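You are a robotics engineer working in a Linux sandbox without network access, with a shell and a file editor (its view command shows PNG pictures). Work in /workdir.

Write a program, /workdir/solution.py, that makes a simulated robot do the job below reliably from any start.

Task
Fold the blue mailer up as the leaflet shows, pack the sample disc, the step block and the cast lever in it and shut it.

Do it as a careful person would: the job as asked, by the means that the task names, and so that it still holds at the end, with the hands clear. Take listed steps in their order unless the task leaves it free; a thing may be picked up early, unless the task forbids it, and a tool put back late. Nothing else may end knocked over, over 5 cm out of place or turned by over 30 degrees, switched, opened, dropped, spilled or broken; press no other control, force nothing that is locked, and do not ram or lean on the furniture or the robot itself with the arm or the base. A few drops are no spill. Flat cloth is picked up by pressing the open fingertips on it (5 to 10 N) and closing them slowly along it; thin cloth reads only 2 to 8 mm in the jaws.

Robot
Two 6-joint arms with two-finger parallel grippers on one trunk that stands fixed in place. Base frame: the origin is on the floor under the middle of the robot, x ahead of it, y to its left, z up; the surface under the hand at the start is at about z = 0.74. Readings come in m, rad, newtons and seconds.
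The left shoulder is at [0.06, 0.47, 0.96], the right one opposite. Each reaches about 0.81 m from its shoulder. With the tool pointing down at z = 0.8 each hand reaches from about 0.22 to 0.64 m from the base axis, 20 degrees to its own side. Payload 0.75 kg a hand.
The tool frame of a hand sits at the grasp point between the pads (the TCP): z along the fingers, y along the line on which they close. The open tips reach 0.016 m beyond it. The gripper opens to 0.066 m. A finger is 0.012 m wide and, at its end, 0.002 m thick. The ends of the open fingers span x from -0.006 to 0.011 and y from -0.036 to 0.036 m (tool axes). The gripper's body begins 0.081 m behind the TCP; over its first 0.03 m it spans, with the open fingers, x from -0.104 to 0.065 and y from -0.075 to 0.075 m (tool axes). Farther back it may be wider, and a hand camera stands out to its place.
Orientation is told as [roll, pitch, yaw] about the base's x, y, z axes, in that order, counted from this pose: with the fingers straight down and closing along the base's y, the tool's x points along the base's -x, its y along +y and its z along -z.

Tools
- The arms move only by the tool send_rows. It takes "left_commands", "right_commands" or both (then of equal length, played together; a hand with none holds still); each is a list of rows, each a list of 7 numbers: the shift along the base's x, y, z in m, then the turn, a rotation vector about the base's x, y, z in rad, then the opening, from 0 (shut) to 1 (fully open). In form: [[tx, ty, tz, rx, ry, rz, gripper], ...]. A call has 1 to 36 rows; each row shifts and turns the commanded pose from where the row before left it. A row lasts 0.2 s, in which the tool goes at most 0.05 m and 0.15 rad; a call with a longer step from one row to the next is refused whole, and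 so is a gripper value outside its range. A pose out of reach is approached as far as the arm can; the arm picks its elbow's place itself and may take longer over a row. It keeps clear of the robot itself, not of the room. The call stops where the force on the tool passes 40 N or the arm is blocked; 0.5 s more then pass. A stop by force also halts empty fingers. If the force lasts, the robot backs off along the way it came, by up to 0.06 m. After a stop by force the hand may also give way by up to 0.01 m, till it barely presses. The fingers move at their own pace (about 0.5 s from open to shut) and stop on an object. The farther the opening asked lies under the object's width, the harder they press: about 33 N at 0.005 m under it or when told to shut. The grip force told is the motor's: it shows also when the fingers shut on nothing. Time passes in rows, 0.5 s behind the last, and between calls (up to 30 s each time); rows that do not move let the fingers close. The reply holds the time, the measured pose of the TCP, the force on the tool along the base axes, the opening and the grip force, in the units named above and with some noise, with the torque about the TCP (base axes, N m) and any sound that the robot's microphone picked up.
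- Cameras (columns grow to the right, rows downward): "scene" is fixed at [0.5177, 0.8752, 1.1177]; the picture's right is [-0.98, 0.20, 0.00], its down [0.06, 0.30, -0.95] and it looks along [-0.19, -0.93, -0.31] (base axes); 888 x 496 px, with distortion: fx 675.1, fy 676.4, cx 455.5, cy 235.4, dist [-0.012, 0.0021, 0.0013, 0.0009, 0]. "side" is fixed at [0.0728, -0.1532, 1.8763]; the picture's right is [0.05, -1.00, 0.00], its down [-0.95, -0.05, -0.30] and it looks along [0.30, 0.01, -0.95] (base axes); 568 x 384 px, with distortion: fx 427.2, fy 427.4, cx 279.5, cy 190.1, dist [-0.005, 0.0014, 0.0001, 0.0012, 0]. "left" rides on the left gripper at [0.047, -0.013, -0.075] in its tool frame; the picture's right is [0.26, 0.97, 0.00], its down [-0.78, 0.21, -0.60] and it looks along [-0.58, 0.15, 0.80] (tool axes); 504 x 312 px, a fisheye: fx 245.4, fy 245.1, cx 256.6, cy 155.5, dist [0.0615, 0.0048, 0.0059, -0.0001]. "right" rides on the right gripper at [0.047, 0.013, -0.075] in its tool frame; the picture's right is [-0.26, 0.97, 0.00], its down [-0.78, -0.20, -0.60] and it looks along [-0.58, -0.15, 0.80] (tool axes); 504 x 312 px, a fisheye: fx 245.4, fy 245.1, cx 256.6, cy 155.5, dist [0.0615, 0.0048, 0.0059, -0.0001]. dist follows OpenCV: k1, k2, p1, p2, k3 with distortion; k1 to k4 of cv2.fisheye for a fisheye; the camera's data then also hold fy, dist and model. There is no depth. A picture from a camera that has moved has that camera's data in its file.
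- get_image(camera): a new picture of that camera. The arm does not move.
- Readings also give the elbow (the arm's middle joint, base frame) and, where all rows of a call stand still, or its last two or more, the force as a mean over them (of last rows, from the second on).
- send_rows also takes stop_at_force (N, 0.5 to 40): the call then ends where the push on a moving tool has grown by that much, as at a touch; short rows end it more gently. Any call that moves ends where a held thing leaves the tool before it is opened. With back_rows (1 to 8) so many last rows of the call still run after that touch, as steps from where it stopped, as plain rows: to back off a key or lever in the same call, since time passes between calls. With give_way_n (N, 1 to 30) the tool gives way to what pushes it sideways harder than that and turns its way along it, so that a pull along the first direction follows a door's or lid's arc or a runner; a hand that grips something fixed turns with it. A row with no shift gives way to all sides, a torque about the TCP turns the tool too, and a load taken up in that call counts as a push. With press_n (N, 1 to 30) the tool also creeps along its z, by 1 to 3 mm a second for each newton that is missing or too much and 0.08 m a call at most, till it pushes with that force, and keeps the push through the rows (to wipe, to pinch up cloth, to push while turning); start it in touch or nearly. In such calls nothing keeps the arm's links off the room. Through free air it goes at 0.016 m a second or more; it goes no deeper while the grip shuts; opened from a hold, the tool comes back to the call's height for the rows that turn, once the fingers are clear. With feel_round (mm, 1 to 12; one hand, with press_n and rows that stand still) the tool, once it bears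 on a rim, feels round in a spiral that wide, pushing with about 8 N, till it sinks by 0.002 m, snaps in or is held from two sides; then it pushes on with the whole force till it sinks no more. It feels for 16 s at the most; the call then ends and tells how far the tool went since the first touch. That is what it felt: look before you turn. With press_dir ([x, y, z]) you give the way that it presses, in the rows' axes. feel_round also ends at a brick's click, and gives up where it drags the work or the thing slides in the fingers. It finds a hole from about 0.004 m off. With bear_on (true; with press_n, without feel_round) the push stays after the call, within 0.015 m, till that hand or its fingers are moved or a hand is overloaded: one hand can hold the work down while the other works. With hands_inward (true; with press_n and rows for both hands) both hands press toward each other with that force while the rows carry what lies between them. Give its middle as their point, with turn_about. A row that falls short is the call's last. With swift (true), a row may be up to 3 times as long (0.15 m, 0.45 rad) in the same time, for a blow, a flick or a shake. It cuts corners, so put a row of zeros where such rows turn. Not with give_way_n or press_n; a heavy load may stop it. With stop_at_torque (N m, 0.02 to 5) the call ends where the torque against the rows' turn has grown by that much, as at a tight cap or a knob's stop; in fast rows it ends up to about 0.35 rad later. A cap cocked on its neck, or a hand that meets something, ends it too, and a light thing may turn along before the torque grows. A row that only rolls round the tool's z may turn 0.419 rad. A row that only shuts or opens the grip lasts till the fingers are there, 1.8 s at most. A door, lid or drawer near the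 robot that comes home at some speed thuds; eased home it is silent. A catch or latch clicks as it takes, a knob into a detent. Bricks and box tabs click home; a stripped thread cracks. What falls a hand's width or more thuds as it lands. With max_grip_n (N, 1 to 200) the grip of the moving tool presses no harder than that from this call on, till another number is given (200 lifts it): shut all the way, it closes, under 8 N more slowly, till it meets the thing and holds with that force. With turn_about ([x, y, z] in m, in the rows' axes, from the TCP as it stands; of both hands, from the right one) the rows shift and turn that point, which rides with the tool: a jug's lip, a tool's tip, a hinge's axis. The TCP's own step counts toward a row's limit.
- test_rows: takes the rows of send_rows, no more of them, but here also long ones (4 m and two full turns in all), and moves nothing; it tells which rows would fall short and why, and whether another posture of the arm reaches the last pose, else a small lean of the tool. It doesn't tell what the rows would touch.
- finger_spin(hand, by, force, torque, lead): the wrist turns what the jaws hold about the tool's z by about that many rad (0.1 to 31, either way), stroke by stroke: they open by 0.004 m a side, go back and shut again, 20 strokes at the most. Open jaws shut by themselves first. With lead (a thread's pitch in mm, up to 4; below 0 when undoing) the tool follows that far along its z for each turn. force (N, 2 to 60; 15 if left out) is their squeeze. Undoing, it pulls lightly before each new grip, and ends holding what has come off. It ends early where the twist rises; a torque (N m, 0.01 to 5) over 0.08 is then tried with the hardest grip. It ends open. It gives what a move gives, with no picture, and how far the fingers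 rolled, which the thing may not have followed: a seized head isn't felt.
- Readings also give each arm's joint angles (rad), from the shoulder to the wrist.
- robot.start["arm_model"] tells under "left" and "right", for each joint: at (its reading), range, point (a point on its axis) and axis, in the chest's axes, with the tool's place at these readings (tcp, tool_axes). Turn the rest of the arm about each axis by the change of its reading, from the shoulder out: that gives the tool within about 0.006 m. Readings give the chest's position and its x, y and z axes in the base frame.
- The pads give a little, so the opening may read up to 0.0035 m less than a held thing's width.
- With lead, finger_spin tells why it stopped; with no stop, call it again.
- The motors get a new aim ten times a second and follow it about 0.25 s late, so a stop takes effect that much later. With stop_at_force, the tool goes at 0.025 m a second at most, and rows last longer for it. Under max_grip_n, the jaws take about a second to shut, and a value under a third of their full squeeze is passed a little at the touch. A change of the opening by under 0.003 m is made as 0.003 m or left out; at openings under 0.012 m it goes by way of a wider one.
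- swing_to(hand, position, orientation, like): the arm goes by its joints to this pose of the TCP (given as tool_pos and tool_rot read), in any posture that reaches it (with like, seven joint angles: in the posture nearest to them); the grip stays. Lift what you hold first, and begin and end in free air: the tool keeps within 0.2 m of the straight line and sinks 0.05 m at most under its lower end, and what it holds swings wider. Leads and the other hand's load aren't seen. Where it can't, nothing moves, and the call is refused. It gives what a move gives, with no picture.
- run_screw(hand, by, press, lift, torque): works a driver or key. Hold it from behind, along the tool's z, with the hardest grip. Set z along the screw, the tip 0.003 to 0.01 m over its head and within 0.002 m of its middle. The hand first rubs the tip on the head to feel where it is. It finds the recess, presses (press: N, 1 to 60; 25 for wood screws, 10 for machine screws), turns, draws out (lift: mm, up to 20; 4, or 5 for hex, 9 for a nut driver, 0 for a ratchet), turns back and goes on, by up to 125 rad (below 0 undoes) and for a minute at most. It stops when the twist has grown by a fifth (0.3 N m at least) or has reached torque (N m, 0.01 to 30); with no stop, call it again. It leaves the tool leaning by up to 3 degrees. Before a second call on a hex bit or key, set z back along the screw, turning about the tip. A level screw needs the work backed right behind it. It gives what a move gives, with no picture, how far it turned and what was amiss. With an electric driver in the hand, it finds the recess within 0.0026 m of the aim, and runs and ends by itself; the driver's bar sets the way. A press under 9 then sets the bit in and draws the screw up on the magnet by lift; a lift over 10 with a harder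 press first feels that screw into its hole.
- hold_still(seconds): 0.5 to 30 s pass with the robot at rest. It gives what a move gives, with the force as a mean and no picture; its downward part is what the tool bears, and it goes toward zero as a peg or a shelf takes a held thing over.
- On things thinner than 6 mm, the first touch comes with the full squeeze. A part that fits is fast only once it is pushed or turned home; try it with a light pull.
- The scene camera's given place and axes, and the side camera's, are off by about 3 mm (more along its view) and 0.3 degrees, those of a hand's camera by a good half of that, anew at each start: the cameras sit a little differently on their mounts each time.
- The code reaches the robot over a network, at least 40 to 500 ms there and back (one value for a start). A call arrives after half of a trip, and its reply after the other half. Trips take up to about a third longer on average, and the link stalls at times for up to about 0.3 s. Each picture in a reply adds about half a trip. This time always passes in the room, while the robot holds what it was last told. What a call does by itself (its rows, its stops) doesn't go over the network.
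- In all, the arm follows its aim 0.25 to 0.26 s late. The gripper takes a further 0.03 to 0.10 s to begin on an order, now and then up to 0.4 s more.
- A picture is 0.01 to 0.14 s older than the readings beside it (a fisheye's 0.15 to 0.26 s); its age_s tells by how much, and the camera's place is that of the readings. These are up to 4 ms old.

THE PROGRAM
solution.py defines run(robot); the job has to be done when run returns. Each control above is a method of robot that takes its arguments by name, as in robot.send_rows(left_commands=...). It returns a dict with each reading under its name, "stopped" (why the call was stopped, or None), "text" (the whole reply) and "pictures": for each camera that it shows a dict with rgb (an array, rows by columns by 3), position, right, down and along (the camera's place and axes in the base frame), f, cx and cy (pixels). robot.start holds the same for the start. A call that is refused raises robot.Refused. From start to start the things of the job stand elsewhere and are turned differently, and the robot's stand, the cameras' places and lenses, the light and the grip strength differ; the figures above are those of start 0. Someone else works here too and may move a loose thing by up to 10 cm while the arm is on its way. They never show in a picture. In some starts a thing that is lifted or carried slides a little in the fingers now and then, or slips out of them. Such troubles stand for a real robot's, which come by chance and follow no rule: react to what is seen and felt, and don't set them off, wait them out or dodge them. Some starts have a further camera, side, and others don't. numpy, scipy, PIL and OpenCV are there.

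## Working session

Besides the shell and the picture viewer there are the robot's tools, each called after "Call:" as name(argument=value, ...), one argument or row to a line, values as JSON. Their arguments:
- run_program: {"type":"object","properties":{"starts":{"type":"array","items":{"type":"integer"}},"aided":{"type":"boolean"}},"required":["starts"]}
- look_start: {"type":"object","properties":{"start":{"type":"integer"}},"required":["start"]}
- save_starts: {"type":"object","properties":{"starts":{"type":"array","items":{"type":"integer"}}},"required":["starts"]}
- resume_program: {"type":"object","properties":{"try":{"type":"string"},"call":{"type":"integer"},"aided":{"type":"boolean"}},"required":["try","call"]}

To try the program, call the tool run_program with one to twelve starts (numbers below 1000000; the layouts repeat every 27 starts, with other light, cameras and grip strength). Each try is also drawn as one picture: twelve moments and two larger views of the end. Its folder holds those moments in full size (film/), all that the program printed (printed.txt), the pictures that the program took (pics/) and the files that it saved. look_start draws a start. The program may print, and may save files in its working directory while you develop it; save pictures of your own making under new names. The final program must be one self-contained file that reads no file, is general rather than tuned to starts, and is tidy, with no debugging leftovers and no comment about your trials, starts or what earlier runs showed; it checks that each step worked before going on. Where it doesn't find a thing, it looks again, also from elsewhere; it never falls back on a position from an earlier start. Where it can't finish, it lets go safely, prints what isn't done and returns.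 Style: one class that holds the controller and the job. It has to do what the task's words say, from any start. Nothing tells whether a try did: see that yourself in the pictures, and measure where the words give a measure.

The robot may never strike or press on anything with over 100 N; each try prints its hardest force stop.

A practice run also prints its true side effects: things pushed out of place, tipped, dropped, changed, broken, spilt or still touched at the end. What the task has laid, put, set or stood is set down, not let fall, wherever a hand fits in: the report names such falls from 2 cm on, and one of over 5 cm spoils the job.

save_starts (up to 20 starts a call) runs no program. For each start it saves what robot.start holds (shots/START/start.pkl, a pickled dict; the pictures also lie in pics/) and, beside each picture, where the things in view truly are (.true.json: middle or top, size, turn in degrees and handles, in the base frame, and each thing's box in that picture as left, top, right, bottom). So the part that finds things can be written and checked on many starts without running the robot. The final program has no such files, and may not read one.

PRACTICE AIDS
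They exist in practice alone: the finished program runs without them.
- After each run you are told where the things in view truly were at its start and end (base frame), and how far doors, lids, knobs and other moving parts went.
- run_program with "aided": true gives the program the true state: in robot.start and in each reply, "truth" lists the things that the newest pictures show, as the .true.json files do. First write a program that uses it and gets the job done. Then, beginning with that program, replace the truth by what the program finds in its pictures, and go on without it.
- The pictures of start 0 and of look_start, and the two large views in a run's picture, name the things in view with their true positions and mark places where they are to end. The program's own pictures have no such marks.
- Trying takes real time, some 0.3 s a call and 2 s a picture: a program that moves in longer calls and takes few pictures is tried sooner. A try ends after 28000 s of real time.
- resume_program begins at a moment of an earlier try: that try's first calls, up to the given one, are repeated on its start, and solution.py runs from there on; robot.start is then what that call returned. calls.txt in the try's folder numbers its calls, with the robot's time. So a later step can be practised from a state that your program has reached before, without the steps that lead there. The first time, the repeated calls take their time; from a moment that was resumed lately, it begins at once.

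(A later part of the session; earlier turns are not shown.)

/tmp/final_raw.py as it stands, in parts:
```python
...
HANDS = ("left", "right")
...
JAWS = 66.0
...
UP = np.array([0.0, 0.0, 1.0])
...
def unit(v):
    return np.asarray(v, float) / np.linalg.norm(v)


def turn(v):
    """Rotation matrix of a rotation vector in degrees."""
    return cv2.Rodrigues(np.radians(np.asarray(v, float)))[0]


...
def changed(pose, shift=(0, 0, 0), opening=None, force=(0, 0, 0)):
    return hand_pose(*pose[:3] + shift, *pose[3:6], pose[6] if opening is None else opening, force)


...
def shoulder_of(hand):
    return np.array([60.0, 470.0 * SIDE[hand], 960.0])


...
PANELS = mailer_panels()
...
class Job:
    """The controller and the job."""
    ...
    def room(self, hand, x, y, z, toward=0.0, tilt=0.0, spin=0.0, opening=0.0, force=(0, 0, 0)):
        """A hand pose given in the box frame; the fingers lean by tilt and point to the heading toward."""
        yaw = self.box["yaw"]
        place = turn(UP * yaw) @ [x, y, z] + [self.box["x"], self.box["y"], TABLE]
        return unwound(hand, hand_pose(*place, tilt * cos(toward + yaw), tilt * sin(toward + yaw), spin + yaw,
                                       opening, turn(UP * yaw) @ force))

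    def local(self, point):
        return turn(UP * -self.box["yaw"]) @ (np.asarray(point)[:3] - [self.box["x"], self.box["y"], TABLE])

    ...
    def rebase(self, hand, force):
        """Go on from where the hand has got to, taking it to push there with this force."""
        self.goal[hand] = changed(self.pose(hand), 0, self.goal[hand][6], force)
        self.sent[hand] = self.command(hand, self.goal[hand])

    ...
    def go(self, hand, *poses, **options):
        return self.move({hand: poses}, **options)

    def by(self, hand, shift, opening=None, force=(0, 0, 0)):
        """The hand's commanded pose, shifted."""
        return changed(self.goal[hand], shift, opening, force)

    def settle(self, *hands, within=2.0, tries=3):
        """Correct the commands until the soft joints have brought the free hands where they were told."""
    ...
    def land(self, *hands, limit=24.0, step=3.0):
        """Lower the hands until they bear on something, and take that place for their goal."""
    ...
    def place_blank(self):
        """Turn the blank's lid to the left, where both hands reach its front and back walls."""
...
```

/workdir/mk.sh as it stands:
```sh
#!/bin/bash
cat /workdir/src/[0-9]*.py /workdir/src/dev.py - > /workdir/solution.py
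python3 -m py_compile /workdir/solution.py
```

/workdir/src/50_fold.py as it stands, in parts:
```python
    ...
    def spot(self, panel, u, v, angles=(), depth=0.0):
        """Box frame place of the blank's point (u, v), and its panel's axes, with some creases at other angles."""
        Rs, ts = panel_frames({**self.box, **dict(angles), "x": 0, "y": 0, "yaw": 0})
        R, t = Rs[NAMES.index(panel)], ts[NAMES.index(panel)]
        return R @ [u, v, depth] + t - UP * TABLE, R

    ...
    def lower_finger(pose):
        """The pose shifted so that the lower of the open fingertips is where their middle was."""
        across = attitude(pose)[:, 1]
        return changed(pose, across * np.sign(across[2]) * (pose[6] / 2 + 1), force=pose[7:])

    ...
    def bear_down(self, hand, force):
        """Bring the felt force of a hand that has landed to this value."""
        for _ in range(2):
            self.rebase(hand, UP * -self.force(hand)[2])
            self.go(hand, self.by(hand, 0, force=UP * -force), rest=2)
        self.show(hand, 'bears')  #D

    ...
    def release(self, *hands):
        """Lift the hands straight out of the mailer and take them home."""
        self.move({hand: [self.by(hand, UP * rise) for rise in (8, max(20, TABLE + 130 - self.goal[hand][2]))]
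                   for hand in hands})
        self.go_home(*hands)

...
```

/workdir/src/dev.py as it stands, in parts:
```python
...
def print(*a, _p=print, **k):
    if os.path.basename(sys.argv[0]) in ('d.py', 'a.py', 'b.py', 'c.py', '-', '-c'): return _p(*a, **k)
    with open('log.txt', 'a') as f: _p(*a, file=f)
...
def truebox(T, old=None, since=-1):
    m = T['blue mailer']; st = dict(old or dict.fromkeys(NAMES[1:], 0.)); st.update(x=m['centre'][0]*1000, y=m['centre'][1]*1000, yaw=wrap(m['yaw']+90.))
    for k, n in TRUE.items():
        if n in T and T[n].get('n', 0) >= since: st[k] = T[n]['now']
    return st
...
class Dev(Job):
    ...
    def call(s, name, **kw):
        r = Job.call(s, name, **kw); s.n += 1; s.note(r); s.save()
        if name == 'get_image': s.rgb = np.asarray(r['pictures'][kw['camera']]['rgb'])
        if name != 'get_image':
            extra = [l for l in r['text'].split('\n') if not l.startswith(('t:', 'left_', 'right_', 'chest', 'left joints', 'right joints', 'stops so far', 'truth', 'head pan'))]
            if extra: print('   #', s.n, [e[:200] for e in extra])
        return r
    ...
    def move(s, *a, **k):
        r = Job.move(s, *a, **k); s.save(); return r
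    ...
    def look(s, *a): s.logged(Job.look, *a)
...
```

```bash
cd /workdir && cat > /tmp/exp2.py <<'EOF'
class X(Dev):
    def trace_(s, tag):
        s.call('get_image', camera='scene'); t = truebox(s.truth, s.box); Q = turn(UP * -s.box['yaw'])
        l, r = s.local(s.pose('left')), s.local(s.lowtip())
        print(f'{tag:8s} blank', s.local([t['x'], t['y'], 0])[:2], f"yaw {t['yaw']:.0f} front {t['front']:.1f} back {t['back']:.1f} | L", l, Q @ -s.force('left'), '| R', r, Q @ -s.force('right'))
    def lowtip(s):
        p = s.pose('right'); return 2 * p[:3] - s.lower_finger(p)[:3]
    def pry(self, press):
        inward = turn(UP * self.box["yaw"])[:, 0]
        def at(angle, beyond=0.0, thrust=0.0):
            point, R = self.spot("front", -130.7 - beyond, 25, {"front": angle})
            force = R @ [thrust, 0, (thrust > 0) * min(4.3, 0.3 * angle)]
            return self.lower_finger(self.room("right", *point, 0, 35 - 0.15 * angle, -90, JAWS, force))
        self.go("right", changed(at(0, 6), UP * 70), changed(at(0, 6), UP * 5))
        self.settle("right"); self.land("right"); self.trace_('landed')
        way = unit(np.cross(UP, self.goal["right"][:3] - shoulder_of("right")))
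        way *= np.sign(way @ inward)
        self.go("right", self.by("right", 0, force=UP * -7),
                self.by("right", way * 8 / (way @ inward), force=7 * (way - UP)), speed=25, rest=2)
        self.trace_('slid')
        self.rebase("right", -self.force("right"))
        slip, thrust = self.goal["right"][:3] - at(0)[:3], 7.0
        self.go("left", self.by("left", 0, force=-5 * inward - 14 * UP)); self.trace_('holder')
        self.bear_down("left", press); self.trace_('holder')
        for angle in (2, 5, 9, 14, 20, 27, 35, 43, 51):
            pose = at(angle, 0, thrust)
            self.go("right", changed(pose, slip, force=pose[7:]), rest=2)
            felt = -self.force("right") @ unit(at(angle, -1)[:3] - at(angle)[:3])
            self.trace_(f'{angle} {thrust:.0f} {felt:.0f}')
            thrust += 0.7 * (11 - felt)
            if felt < 2.5 and angle > 8: break
        self.go("right", changed(at(angle - 5, 25), slip), changed(at(16, 35), slip))
        self.go("left", self.by("left", 0, force=5 * inward - press * UP))
        self.release("right")
        self.look({"front": 12})
def run(robot):
    j=X(robot,(RUN,CALL))
    try:
        j.trace_('start'); j.pry(16)
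        if j.box['front'] < 11: j.pry(18)
    except Exception:
        import traceback; print(traceback.format_exc())
EOF
sed 's/RUN,CALL/"104_start5",181/' /tmp/exp2.py | ./mk.sh
```

```text
(no output)
```

Call:
resume_program(
  try="104_start5",
  call=181,
  aided=true,
)

```text
start 5: the program ran to its end; ended at 382 s after 56 calls; force stops 0; side effects: labbox is still touched; picture: runs/106_start5/film.png
truly, at the start (base frame, m): blue mailer middle [0.252, -0.059, 0.741], turned -108.0 degrees; sample disc middle [0.588, 0.117, 0.748], turned -151.0 degrees; blue mailer inside top [0.256, -0.06, 0.743], turned -108.0 degrees; step block middle [0.39, 0.221, 0.748], turned 66.0 degrees; cast lever middle [0.37, -0.346, 0.748], turned 21.0 degrees; blue mailer right lid wing middle [0.4, -0.224, 0.741], turned to 0.0 degrees (shut 90.0, open 0.0); blue mailer lid middle [0.434, -0.117, 0.741], turned to -0.0 degrees (shut 90.0, open 0.0); blue mailer right back ear middle [0.305, -0.204, 0.741], turned to 0.0 degrees (shut 90.0, open 0.0); blue mailer back wall middle [0.344, -0.088, 0.741], turned to -0.0 degrees (shut 90.0, open 0.0); blue mailer tuck flap middle [0.52, -0.144, 0.741], turned to -0.0 degrees (shut 90.0, open 0.0); blue mailer left inner wall middle [0.315, 0.139, 0.741], turned to 0.0 degrees (shut 90.0, open 0.0); blue mailer left wall top middle [0.304, 0.104, 0.741], turned to 0.0 degrees (shut 90.0, open 0.0); blue mailer right outer wall middle [0.212, -0.186, 0.741], turned to 0.0 degrees (shut 90.0, open 0.0); blue mailer left outer wall middle [0.293, 0.068, 0.741], turned to 0.0 degrees (shut 90.0, open 0.0); blue mailer left lid wing middle [0.468, -0.009, 0.741], turned to 0.0 degrees (shut 90.0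, open 0.0); blue mailer right wall top middle [0.2, -0.222, 0.741], turned to 0.0 degrees (shut 90.0, open 0.0)
truly, at the end (base frame, m): blue mailer middle [0.382, 0.054, 0.741], turned -11.0 degrees; sample disc middle [0.334, 0.437, 0.748], turned 28.0 degrees; blue mailer inside top [0.383, 0.057, 0.743], turned -11.0 degrees; step block middle [0.433, 0.434, 0.748], turned 1.0 degrees; cast lever middle [0.43, -0.443, 0.748], turned 0.0 degrees; blue mailer back wall middle [0.4, 0.148, 0.741], turned to 0.0 degrees (shut 90.0, open 0.0); blue mailer left outer wall middle [0.251, 0.079, 0.741], turned to 0.0 degrees (shut 90.0, open 0.0); blue mailer front wall middle [0.364, -0.041, 0.741], turned to 0.0 degrees (shut 90.0, open 0.0); blue mailer left back ear middle [0.279, 0.17, 0.742], turned to 0.3 degrees (shut 90.0, open 0.0); blue mailer left front ear middle [0.244, -0.016, 0.742], turned to 0.1 degrees (shut 90.0, open 0.0); blue mailer left wall top middle [0.214, 0.086, 0.742], turned to 0.3 degrees (shut 90.0, open 0.0); blue mailer right outer wall middle [0.512, 0.028, 0.742], turned to 0.1 degrees (shut 90.0, open 0.0); blue mailer right back ear middle [0.52, 0.123, 0.742], turned to 0.4 degrees (shut 90.0, open 0.0); blue mailer lid middle [0.418, 0.241, 0.742], turned to -0.0 degrees (shut 90.0, open 0.0); blue mailer right front ear middle [0.484, -0.063, 0.742], turned to 0.3 degrees (shut 90.0, open 0.0); blue mailer left inner wall middle [0.177, 0.093, 0.742], turned to 0.0 degrees (shut 90.0, open 0.0)
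truly, parts that move: blue mailer right lid wing turns from 90 (shut) to 0 (open) degrees: 0 at the start, 0 to 0 on the way, 0 at the end; blue mailer lid turns from 90 (shut) to 0 (open) degrees: -0 at the start, -0 to -0 on the way, -0 at the end; blue mailer right back ear turns from 90 (shut) to 0 (open) degrees: 0 at the start, 0 to 0.4 on the way, 0.4 at the end; blue mailer back wall turns from 90 (shut) to 0 (open) degrees: -0 at the start, -0 to -0 on the way, 0 at the end; blue mailer tuck flap turns from 90 (shut) to 0 (open) degrees: -0 at the start, -0 to -0 on the way, -0 at the end; blue mailer left inner wall turns from 90 (shut) to 0 (open) degrees: 0 at the start, 0 to 0 on the way, 0 at the end; blue mailer left wall top turns from 90 (shut) to 0 (open) degrees: 0 at the start, 0 to 0.3 on the way, 0.3 at the end; blue mailer right outer wall turns from 90 (shut) to 0 (open) degrees: 0 at the start, 0 to 0.2 on the way, 0.1 at the end
```

```bash
cd /workdir && cat runs/106_start5/log.txt | cut -c1-200; sed 's/RUN,CALL/"104_start1000",183/' /tmp/exp2.py | ./mk.sh
```

```text
resumed; hands differ by [ 0.  -0.2 -0.2] [ 0.1  0.1 -0.1]
start    blank [-2.9 -2. ] yaw 83 front 0.0 back 0.0 | L [19.7 27.7  2. ] [ -3.8  -4.9 -12.7] | R [-401.5   36.9  209.9] [-0.8  1.3 -0.3]
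landed   blank [-2.9 -2. ] yaw 83 front 0.0 back 0.0 | L [19.6 27.4  2. ] [ -4.2  -3.9 -11.7] | R [-135.6   26.5    0.3] [ 5.7 -3.3 -8.7]
slid     blank [ 0.3 -3.6] yaw 82 front 0.0 back 0.0 | L [22.1 25.3  2.1] [ -6.   -4.3 -14.1] | R [-128.2   43.5    0.3] [ 8.8  4.1 -5.4]
holder   blank [ 2.3 -3.4] yaw 81 front 0.0 back 0.0 | L [20.7 24.5  2.4] [-6.4 -1.3 -9.7] | R [-126.2   47.6    0.3] [ 8.   2.1 -6. ]
195 bears l at [19.8 24.8  2.1] err [0. 0. 0.] F [ -7.4  -1.  -16.1] w 0.0
holder   blank [ 3.3 -3.3] yaw 81 front 0.0 back 0.0 | L [19.8 24.8  2.1] [ -7.4  -1.  -16.1] | R [-125.    51.5    0.4] [ 6.   1.3 -3.7]
2 7 -1   blank [ 3.3 -3.3] yaw 81 front 0.0 back 0.0 | L [19.7 24.8  2.2] [ -6.7  -0.6 -15.6] | R [-120.5   48.     5.5] [-0.6  0.2  0.8]
5 15 0   blank [ 3.3 -3.3] yaw 81 front 0.0 back 0.0 | L [19.6 24.7  2.2] [ -6.6  -1.3 -15.6] | R [-107.1   56.9   16.8] [ 0.2 -0.2  1. ]
9 23 0   blank [ 3.3 -3.3] yaw 81 front 0.0 back 0.0 | L [19.6 24.7  2.2] [ -6.2  -1.1 -15.9] | R [-97.5  64.4  26.2] [ 0.6 -0.8  2.7]
208 look (381,52,80.7)  [477 0.98 x1] d(-1.7,3.5,-0.3) 
landed   blank [-3.2 -2.2] yaw 81 front 0.0 back 0.0 | L [13.1 26.5  2. ] [ -0.3   1.5 -14.3] | R [-138.1   23.1    0.7] [  6.6  -2.4 -10. ]
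slid     blank [-1.2 -1.9] yaw 80 front 0.1 back 0.0 | L [14.3 26.3  1.8] [ -3.9  -2.8 -19.4] | R [-130.6   42.4    0.4] [ 9.8  3.8 -5.7]
holder   blank [ 0.6 -0.6] yaw 79 front 0.1 back 0.0 | L [ 9.4 28.   2.6] [ -6.6  -0.4 -10.2] | R [-129.1   47.6    0.2] [ 6.1  1.8 -4.8]
222 bears l at [ 6.5 29.8  2.1] err [-0.1 -0.  -0. ] F [ -7.5   2.2 -19.8] w 0.0
holder   blank [ 1.6 -0.4] yaw 79 front 0.0 back 0.0 | L [ 6.5 29.8  2.1] [ -7.5   2.2 -19.8] | R [-127.3   52.5    0.3] [ 6.5  1.4 -2.3]
2 7 -0   blank [ 1.6 -0.4] yaw 79 front 0.0 back 0.0 | L [ 6.4 29.8  2.1] [ -5.2   2.2 -18.4] | R [-125.8   49.2    6.5] [-0.2 -0.   0.9]
5 15 -1  blank [ 0.6 -0.6] yaw 79 front 0.0 back 0.0 | L [ 6.3 29.8  2.1] [ -5.7   2.3 -19.2] | R [-109.6   54.2   19.8] [-1.3 -0.2  2. ]
9 24 -1  blank [ 0.6 -0.6] yaw 79 front 0.0 back 0.0 | L [ 6.3 29.9  2.1] [ -4.3   2.  -18.7] | R [-98.9  62.2  29.2] [-0.9  0.4  1.8]
235 look (380,56,79.2)  [471 0.97 x1] d(-1.6,2.5,0.2) 
```

Call:
resume_program(
  try="104_start1000",
  call=183,
  aided=true,
)

```text
start 1000: the program ran to its end; ended at 327 s after 59 calls; force stops 0; side effects: labbox is still touched; picture: runs/107_start1000/film.png
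truly, at the start (base frame, m): blue mailer middle [0.299, -0.071, 0.741], turned -57.0 degrees; sample disc middle [0.287, 0.283, 0.748], turned 29.0 degrees; blue mailer inside top [0.302, -0.069, 0.743], turned -57.0 degrees; step block middle [0.617, 0.078, 0.748], turned -27.0 degrees; cast lever middle [0.459, -0.33, 0.748], turned 64.0 degrees; blue mailer right wall top middle [0.393, -0.214, 0.741], turned to 0.0 degrees (shut 90.0, open 0.0); blue mailer right outer wall middle [0.372, -0.182, 0.741], turned to 0.0 degrees (shut 90.0, open 0.0); blue mailer right inner wall middle [0.413, -0.245, 0.741], turned to 0.0 degrees (shut 90.0, open 0.0); blue mailer right front ear middle [0.287, -0.226, 0.741], turned to -0.0 degrees (shut 90.0, open 0.0); blue mailer right back ear middle [0.445, -0.121, 0.741], turned to 0.0 degrees (shut 90.0, open 0.0); blue mailer left back ear middle [0.31, 0.083, 0.741], turned to 0.0 degrees (shut 90.0, open 0.0); blue mailer left lid wing middle [0.396, 0.128, 0.741], turned to 0.0 degrees (shut 90.0, open 0.0); blue mailer front wall middle [0.219, -0.124, 0.741], turned to 0.0 degrees (shut 90.0, open 0.0); blue mailer left outer wall middle [0.226, 0.04, 0.741], turned to 0.0 degrees (shut 90.0, open 0.0); blue mailer left wall top middle [0.205, 0.071, 0.741], turned to 0.0 degrees (shut 90.0, open 0.0); blue mailer back wall middle [0.379, -0.018, 0.741], turned to -0.0 degrees (shut 90.0, open 0.0)
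truly, at the end (base frame, m): blue mailer middle [0.378, 0.054, 0.741], turned -8.0 degrees; sample disc middle [0.43, 0.445, 0.748], turned 29.0 degrees; blue mailer inside top [0.379, 0.058, 0.743], turned -8.0 degrees; step block middle [0.328, 0.445, 0.748], turned 0.0 degrees; cast lever middle [0.435, -0.436, 0.748], turned 180.0 degrees; blue mailer back wall middle [0.391, 0.149, 0.741], turned to 0.0 degrees (shut 90.0, open 0.0); blue mailer left outer wall middle [0.246, 0.071, 0.742], turned to 0.1 degrees (shut 90.0, open 0.0); blue mailer front wall middle [0.365, -0.041, 0.742], turned to 0.0 degrees (shut 90.0, open 0.0); blue mailer left back ear middle [0.269, 0.164, 0.742], turned to 0.2 degrees (shut 90.0, open 0.0); blue mailer left wall top middle [0.209, 0.076, 0.742], turned to 0.0 degrees (shut 90.0, open 0.0); blue mailer left front ear middle [0.244, -0.024, 0.742], turned to 0.1 degrees (shut 90.0, open 0.0); blue mailer right outer wall middle [0.51, 0.036, 0.742], turned to 0.0 degrees (shut 90.0, open 0.0); blue mailer right back ear middle [0.512, 0.131, 0.742], turned to 0.3 degrees (shut 90.0, open 0.0); blue mailer lid middle [0.403, 0.242, 0.742], turned to -0.0 degrees (shut 90.0, open 0.0); blue mailer left inner wall middle [0.172, 0.081, 0.742], turned to -0.0 degrees (shut 90.0, open 0.0); blue mailer right front ear middle [0.487, -0.056, 0.742], turned to 0.2 degrees (shut 90.0, open 0.0)
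truly, parts that move: blue mailer right wall top turns from 90 (shut) to 0 (open) degrees: 0 at the start, 0 to 0.2 on the way, 0.2 at the end; blue mailer right outer wall turns from 90 (shut) to 0 (open) degrees: 0 at the start, 0 to 0.2 on the way, 0 at the end; blue mailer right inner wall turns from 90 (shut) to 0 (open) degrees: 0 at the start, 0 to 0 on the way, -0 at the end; blue mailer right front ear turns from 90 (shut) to 0 (open) degrees: -0 at the start, -0 to 0.2 on the way, 0.2 at the end; blue mailer right back ear turns from 90 (shut) to 0 (open) degrees: 0 at the start, 0 to 0.3 on the way, 0.3 at the end; blue mailer left back ear turns from 90 (shut) to 0 (open) degrees: 0 at the start, 0 to 0.2 on the way, 0.2 at the end; blue mailer left lid wing turns from 90 (shut) to 0 (open) degrees: 0 at the start, 0 to 0.2 on the way, 0.2 at the end; blue mailer front wall turns from 90 (shut) to 0 (open) degrees: 0 at the start, 0 to 5.2 on the way, 0 at the end
```

```bash
cd /workdir && cat runs/107_start1000/log.txt | cut -c1-200
```

```text
resumed; hands differ by [ 0.  -0.2  0. ] [ 0.1 -0.1 -0.1]
start    blank [3.5 0.8] yaw 84 front 0.0 back 0.0 | L [19.8 27.7  3.5] [ -3.3  -2.9 -14. ] | R [-402.3   42.5  209.9] [0.5 0.6 1. ]
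landed   blank [3.5 0.8] yaw 84 front 0.0 back 0.0 | L [19.7 27.4  3.5] [ -1.1  -2.7 -11.5] | R [-137.1   26.3    0.1] [  6.2  -4.2 -10.1]
slid     blank [3.5 0.8] yaw 84 front 0.0 back 0.0 | L [20.  27.4  3.3] [ -5.2  -4.4 -14.2] | R [-129.7   40.9    0.3] [ 8.9  3.1 -7.2]
holder   blank [6.5 1.2] yaw 83 front 0.0 back 0.0 | L [18.9 27.2  3.7] [ -6.8  -1.7 -10.2] | R [-128.2   44.2    0.2] [10.4  2.5 -1.6]
197 bears l at [18.8 27.2  3.3] err [ 0.  -0.1  0. ] F [ -7.7  -2.8 -18.9] w 0.0
holder   blank [6.5 1.2] yaw 83 front 0.0 back 0.0 | L [18.8 27.2  3.3] [ -7.7  -2.8 -18.9] | R [-126.2   48.4    0.3] [ 6.9  1.7 -1.4]
2 7 8    blank [6.5 1.2] yaw 83 front 0.9 back 0.0 | L [18.8 27.   3.2] [ -7.2  -1.6 -18.3] | R [-125.9   44.4    3. ] [ 8.2 -3.   2.6]
5 9 -2   blank [6.5 1.2] yaw 83 front 0.9 back 0.0 | L [18.7 27.1  3.3] [ -6.4  -3.6 -20.1] | R [-122.5   44.2    7.8] [-1.4  2.4  3.2]
9 18 -2  blank [6.5 1.2] yaw 83 front 0.9 back 0.0 | L [18.6 27.1  3.3] [ -7.   -2.3 -18.6] | R [-98.8  60.2  26.9] [-1.3 -0.   1.8]
210 look (380,50,82.5) front=1 [430 0.95 x1] d(0.5,-3.5,-0.5) 
landed   blank [3.4 1. ] yaw 83 front 0.9 back 0.0 | L [15.  27.2  3.4] [  0.6   1.1 -14.3] | R [-139.1   25.5    0.1] [ 11.5  -5.2 -13.8]
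slid     blank [4.4 1.1] yaw 83 front 0.4 back 0.0 | L [15.7 27.2  3.3] [ -3.1  -2.4 -20. ] | R [-129.3   40.     0.3] [ 7.   4.1 -3.4]
holder   blank [4.4 1.1] yaw 82 front 0.4 back 0.0 | L [14.7 27.1  3.4] [ -9.5  -2.3 -15. ] | R [-129.3   40.7    0.5] [ 8.8  4.1 -3.2]
225 bears l at [13.5 27.1  3.2] err [0.  0.  0.1] F [ -9.9  -0.5 -16.5] w 0.0
holder   blank [4.4 1.1] yaw 82 front 0.4 back 0.0 | L [13.5 27.1  3.2] [ -9.9  -0.5 -16.5] | R [-129.2   41.9    0.3] [ 8.1  4.1 -2.6]
2 7 11   blank [4.4 1.1] yaw 82 front 1.0 back 0.0 | L [13.5 27.1  3.2] [-10.8  -0.8 -16.4] | R [-129.4   42.7    1. ] [11.3 -1.2  2.2]
5 7 10   blank [4.4 1.1] yaw 82 front 2.3 back 0.0 | L [13.4 27.1  3.2] [-10.1  -0.4 -16.5] | R [-129.4   42.1    3.3] [10.  -1.6  3.1]
9 8 11   blank [4.4 1.1] yaw 82 front 5.2 back 0.0 | L [13.4 27.1  3.2] [ -9.2  -0.  -15.9] | R [-128.5   41.4    8.3] [11.7 -1.3  1.7]
14 8 -1  blank [4.3 2.1] yaw 82 front 0.0 back 0.0 | L [12.9 27.5  3.2] [ -6.7   1.1 -16. ] | R [-110.7   50.2   27.5] [-1.2  0.4  1.4]
240 look (379,50,82.2)  [430 0.95 x1] d(0.7,-4.3,0.2) 
```

```bash
cd /workdir && cat > /tmp/exp3.py <<'EOF'
class X(Dev):
    def show(s, *a): pass
    def F(s, h): return turn(UP * -s.box['yaw']) @ -s.force(h)
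    def pry(self, tag, tilt, hx, press, pull, felt, thrust, first=0.3, lean=35):
        if abs(self.box['y'] - 45) > 22 or abs(self.box['yaw'] - 85) > 9: self.place_blank()
        pose = self.room('left', hx, 30, 12, 180, tilt, -90)
        self.go('left', changed(pose, UP * 100), pose); self.settle('left'); self.land('left'); self.bear_down('left', press)
        Job.look(self, {'front': 0}); b0 = dict(self.box)
        crease, inward = self.spot("front", -61.5, 25)[0], turn(UP * self.box["yaw"])[:, 0]
        def at(share, beyond=0.0, thrust=0.0):
            point = self.spot("front", -130.7 - beyond, 25, {"front": 54 * share})[0]
            along = unit(crease - point)
            lift = (thrust > 0) * min(1.0, first + 3 * share) * 300 / np.linalg.norm(crease - point)
            force = thrust * along + lift * np.cross(along, PANELS["front"].axis)
            return self.lower_finger(self.room("right", *point, 0, lean - 8 * share, -90, JAWS, force))
        self.go("right", changed(at(0, 6), UP * 70), changed(at(0, 6), UP * 5))
        self.settle("right"); self.land("right")
        way = unit(np.cross(UP, self.goal["right"][:3] - shoulder_of("right")))
        way *= np.sign(way @ inward)
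        o = tag
        try:
            self.go("right", self.by("right", 0, force=UP * -7),
                    self.by("right", way * 8 / (way @ inward), force=7 * (way - UP)), speed=25)
            o += f" L{self.F('left')} R{self.F('right')}"
            self.rebase("right", -self.force("right") if felt else 7 * (way - UP))
            slip, held = self.goal["right"][:3] - at(0)[:3], self.goal["left"]
            arc = [at(share, -1, thrust) for share in (np.linspace(0, 1, 12) ** 1.3)[:6]]
            arc = [changed(pose, slip, force=pose[7:]) for pose in arc]
            self.move({"left": [changed(held, force=held[7:] - pull[0] * inward - pull[1] * UP)], "right": [self.by("right", 0, force=thrust * inward - 5 * UP), *arc]}, speed=100)
            o += f" -> L{self.F('left')} R{self.F('right')}"
            self.call('get_image', camera='scene'); t = truebox(self.truth, self.box)
            o += f" front {t['front']:.0f} back {t['back']:.1f} slid {self.local([t['x'], t['y'], 0])[0]:.0f}"
            self.go("right", changed(at(0.3, 25), slip), changed(at(0.3, 35), slip))
        except Trouble as e: o += ' ' + str(e)[:36]
        print(o)
        self.release(*HANDS)
        Job.look(self, {'front': 2})
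        if self.box['front'] > 3.5: raise Exception('creased %.0f' % self.box['front'])
    def look_at_blank(s): Job.look_at_blank(s)
def run(robot):
    j=X(robot,(RUN,CALL))
    try:
        j.release(*HANDS)
        for v in VARIANTS: j.pry(*v)
    except Exception:
        import traceback; print(traceback.format_exc()[-300:])
VARIANTS = [('A 33/18/0/10', 33, 20, 18, (0, 0), 1, 10), ('B 33/18/3+3/10', 33, 20, 18, (3, 3), 1, 10), ('C 24/21/3/11', 24, 26, 21, (3, 2), 1, 11), ('D 33/15/5+5/10', 33, 20, 15, (5, 5), 1, 10)] * 2
EOF
sed 's/RUN,CALL/"104_start5",181/' /tmp/exp3.py | ./mk.sh
```

```text
(no output)
```

Call:
resume_program(
  try="104_start5",
  call=181,
  aided=true,
)

```text
start 5: the program ran to its end; ended at 405 s after 62 calls; force stops 0; side effects: none; picture: runs/108_start5/film.png
truly, at the start (base frame, m): blue mailer middle [0.252, -0.059, 0.741], turned -108.0 degrees; sample disc middle [0.588, 0.117, 0.748], turned -151.0 degrees; blue mailer inside top [0.256, -0.06, 0.743], turned -108.0 degrees; step block middle [0.39, 0.221, 0.748], turned 66.0 degrees; cast lever middle [0.37, -0.346, 0.748], turned 21.0 degrees; blue mailer right lid wing middle [0.4, -0.224, 0.741], turned to 0.0 degrees (shut 90.0, open 0.0); blue mailer lid middle [0.434, -0.117, 0.741], turned to -0.0 degrees (shut 90.0, open 0.0); blue mailer right back ear middle [0.305, -0.204, 0.741], turned to 0.0 degrees (shut 90.0, open 0.0); blue mailer back wall middle [0.344, -0.088, 0.741], turned to -0.0 degrees (shut 90.0, open 0.0); blue mailer tuck flap middle [0.52, -0.144, 0.741], turned to -0.0 degrees (shut 90.0, open 0.0); blue mailer left inner wall middle [0.315, 0.139, 0.741], turned to 0.0 degrees (shut 90.0, open 0.0); blue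 mailer left wall top middle [0.304, 0.104, 0.741], turned to 0.0 degrees (shut 90.0, open 0.0); blue mailer right outer wall middle [0.212, -0.186, 0.741], turned to 0.0 degrees (shut 90.0, open 0.0); blue mailer left outer wall middle [0.293, 0.068, 0.741], turned to 0.0 degrees (shut 90.0, open 0.0); blue mailer left lid wing middle [0.468, -0.009, 0.741], turned to 0.0 degrees (shut 90.0, open 0.0); blue mailer right wall top middle [0.2, -0.222, 0.741], turned to 0.0 degrees (shut 90.0, open 0.0)
truly, at the end (base frame, m): blue mailer middle [0.384, 0.045, 0.741], turned -8.0 degrees; sample disc middle [0.334, 0.437, 0.748], turned 28.0 degrees; blue mailer inside top [0.384, 0.049, 0.743], turned -8.0 degrees; step block middle [0.433, 0.434, 0.748], turned 1.0 degrees; cast lever middle [0.43, -0.443, 0.748], turned 0.0 degrees; blue mailer tuck flap middle [0.422, 0.323, 0.742], turned to 0.0 degrees (shut 90.0, open 0.0); blue mailer left lid wing middle [0.298, 0.249, 0.742], turned to 0.2 degrees (shut 90.0, open 0.0); blue mailer lid middle [0.409, 0.234, 0.742], turned to -0.0 degrees (shut 90.0, open 0.0); blue mailer left back ear middle [0.275, 0.155, 0.742], turned to 0.2 degrees (shut 90.0, open 0.0); blue mailer back wall middle [0.397, 0.14, 0.742], turned to 0.0 degrees (shut 90.0, open 0.0); blue mailer right lid wing middle [0.521, 0.219, 0.742], turned to 0.3 degrees (shut 90.0, open 0.0); leaflet middle [0.653, -0.439, 0.873], turned -91.0 degrees; blue mailer right back ear middle [0.518, 0.122, 0.742], turned to 0.2 degrees (shut 90.0, open 0.0); blue mailer left outer wall middle [0.252, 0.063, 0.742], turned to 0.2 degrees (shut 90.0, open 0.0); blue mailer front wall middle [0.371, -0.049, 0.749], turned to 13.5 degrees (shut 90.0,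 open 0.0); blue mailer left wall top middle [0.214, 0.068, 0.742], turned to 0.2 degrees (shut 90.0, open 0.0)
truly, parts that move: blue mailer right lid wing turns from 90 (shut) to 0 (open) degrees: 0 at the start, 0 to 0.3 on the way, 0.3 at the end; blue mailer lid turns from 90 (shut) to 0 (open) degrees: -0 at the start, -0 to -0 on the way, -0 at the end; blue mailer right back ear turns from 90 (shut) to 0 (open) degrees: 0 at the start, 0 to 0.2 on the way, 0.2 at the end; blue mailer back wall turns from 90 (shut) to 0 (open) degrees: -0 at the start, -0 to 0.1 on the way, 0 at the end; blue mailer tuck flap turns from 90 (shut) to 0 (open) degrees: -0 at the start, -0 to -0 on the way, 0 at the end; blue mailer left inner wall turns from 90 (shut) to 0 (open) degrees: 0 at the start, 0 to 0 on the way, 0 at the end; blue mailer left wall top turns from 90 (shut) to 0 (open) degrees: 0 at the start, 0 to 0.3 on the way, 0.2 at the end; blue mailer right outer wall turns from 90 (shut) to 0 (open) degrees: 0 at the start, 0 to 0 on the way, 0 at the end
```

```bash
cd /workdir && grep -v "^ *#\|^[0-9]*  *[lr] at" runs/108_start5/log.txt | cut -c1-200; sed 's/RUN,CALL/"104_start1000",183/' /tmp/exp3.py | ./mk.sh
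```

```text
resumed; hands differ by [ 0.  -0.2 -0.2] [ 0.1  0.1 -0.1]
A 33/18/0/10 L[ -3.4  -3.3 -21.4] R[10.8  4.7 -8.7] -> L[ -6.4  -4.  -22.1] R[11.8 -0.6  2.4] front 18 back 0.0 slid -0
B 33/18/3+3/10 L[ -8.9  -7.8 -29.2] R[2.7 4.4 0.2] -> L[ -4.2  -1.6 -22.5] R[1.9 0.2 6. ] front 34 back 0.0 slid -2
run
    for v in VARIANTS: j.pry(*v)
                       ~~~~~^^^^
  File "solution.py", line 1752, in pry
    if self.box['front'] > 3.5: raise Exception('creased %.0f' % self.box['front'])
                                ^^^^^^^^^^^^^^^^^^^^^^^^^^^^^^^^^^^^^^^^^^^^^^^^^^^
Exception: creased 13
```

Call:
resume_program(
  try="104_start1000",
  call=183,
  aided=true,
)

```text
start 1000: the program ran to its end; ended at 348 s after 63 calls; force stops 0; side effects: none; picture: runs/109_start1000/film.png
truly, at the start (base frame, m): blue mailer middle [0.299, -0.071, 0.741], turned -57.0 degrees; sample disc middle [0.287, 0.283, 0.748], turned 29.0 degrees; blue mailer inside top [0.302, -0.069, 0.743], turned -57.0 degrees; step block middle [0.617, 0.078, 0.748], turned -27.0 degrees; cast lever middle [0.459, -0.33, 0.748], turned 64.0 degrees; blue mailer right wall top middle [0.393, -0.214, 0.741], turned to 0.0 degrees (shut 90.0, open 0.0); blue mailer right outer wall middle [0.372, -0.182, 0.741], turned to 0.0 degrees (shut 90.0, open 0.0); blue mailer right inner wall middle [0.413, -0.245, 0.741], turned to 0.0 degrees (shut 90.0, open 0.0); blue mailer right front ear middle [0.287, -0.226, 0.741], turned to -0.0 degrees (shut 90.0, open 0.0); blue mailer right back ear middle [0.445, -0.121, 0.741], turned to 0.0 degrees (shut 90.0, open 0.0); blue mailer left back ear middle [0.31, 0.083, 0.741], turned to 0.0 degrees (shut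 90.0, open 0.0); blue mailer left lid wing middle [0.396, 0.128, 0.741], turned to 0.0 degrees (shut 90.0, open 0.0); blue mailer front wall middle [0.219, -0.124, 0.741], turned to 0.0 degrees (shut 90.0, open 0.0); blue mailer left outer wall middle [0.226, 0.04, 0.741], turned to 0.0 degrees (shut 90.0, open 0.0); blue mailer left wall top middle [0.205, 0.071, 0.741], turned to 0.0 degrees (shut 90.0, open 0.0); blue mailer back wall middle [0.379, -0.018, 0.741], turned to -0.0 degrees (shut 90.0, open 0.0)
truly, at the end (base frame, m): blue mailer middle [0.384, 0.052, 0.741], turned -6.0 degrees; sample disc middle [0.43, 0.445, 0.748], turned 29.0 degrees; blue mailer inside top [0.384, 0.056, 0.743], turned -6.0 degrees; step block middle [0.328, 0.445, 0.748], turned 0.0 degrees; cast lever middle [0.435, -0.436, 0.748], turned 180.0 degrees; blue mailer tuck flap middle [0.414, 0.332, 0.742], turned to 0.0 degrees (shut 90.0, open 0.0); blue mailer left lid wing middle [0.292, 0.254, 0.742], turned to 0.2 degrees (shut 90.0, open 0.0); blue mailer lid middle [0.404, 0.242, 0.741], turned to -0.0 degrees (shut 90.0, open 0.0); blue mailer left back ear middle [0.272, 0.16, 0.742], turned to 0.2 degrees (shut 90.0, open 0.0); blue mailer back wall middle [0.394, 0.148, 0.741], turned to 0.0 degrees (shut 90.0, open 0.0); blue mailer right lid wing middle [0.517, 0.23, 0.742], turned to 0.2 degrees (shut 90.0, open 0.0); blue mailer right back ear middle [0.516, 0.133, 0.742], turned to 0.2 degrees (shut 90.0, open 0.0); blue mailer left outer wall middle [0.251, 0.067, 0.742], turned to 0.2 degrees (shut 90.0, open 0.0); blue mailer front wall middle [0.373, -0.042, 0.749], turned to 12.4 degrees (shut 90.0, open 0.0); blue mailer left wall top middle [0.214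, 0.071, 0.742], turned to -0.0 degrees (shut 90.0, open 0.0); leaflet middle [0.665, -0.473, 0.873], turned -83.0 degrees
truly, parts that move: blue mailer right wall top turns from 90 (shut) to 0 (open) degrees: 0 at the start, 0 to 0.2 on the way, 0 at the end; blue mailer right outer wall turns from 90 (shut) to 0 (open) degrees: 0 at the start, 0 to 0.1 on the way, 0 at the end; blue mailer right inner wall turns from 90 (shut) to 0 (open) degrees: 0 at the start, 0 to 0 on the way, 0 at the end; blue mailer right front ear turns from 90 (shut) to 0 (open) degrees: -0 at the start, -0 to 0.1 on the way, 0.1 at the end; blue mailer right back ear turns from 90 (shut) to 0 (open) degrees: 0 at the start, 0 to 0.2 on the way, 0.2 at the end; blue mailer left back ear turns from 90 (shut) to 0 (open) degrees: 0 at the start, 0 to 0.3 on the way, 0.2 at the end; blue mailer left lid wing turns from 90 (shut) to 0 (open) degrees: 0 at the start, 0 to 0.2 on the way, 0.2 at the end; blue mailer front wall turns from 90 (shut) to 0 (open) degrees: 0 at the start, 0 to 33.3 on the way, 12.4 at the end
```

```bash
cd /workdir && grep -v "^ *#\|^[0-9]*  *[lr] at" runs/109_start1000/log.txt | cut -c1-200
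```

```text
resumed; hands differ by [ 0.  -0.2  0. ] [ 0.1 -0.1 -0.1]
A 33/18/0/10 L[ -5.7  -4.8 -21.1] R[10.   5.2 -5.3] -> L[ -5.   -2.9 -18.8] R[ 9.1 -0.   3.3] front 19 back 0.0 slid 8
B 33/18/3+3/10 L[ -4.6  -5.1 -19.5] R[2.1 4.2 1.5] -> L[ -7.   -4.2 -21.3] R[1.3 2.5 6.6] front 33 back 0.0 slid 4
run
    for v in VARIANTS: j.pry(*v)
                       ~~~~~^^^^
  File "solution.py", line 1752, in pry
    if self.box['front'] > 3.5: raise Exception('creased %.0f' % self.box['front'])
                                ^^^^^^^^^^^^^^^^^^^^^^^^^^^^^^^^^^^^^^^^^^^^^^^^^^^
Exception: creased 12
```

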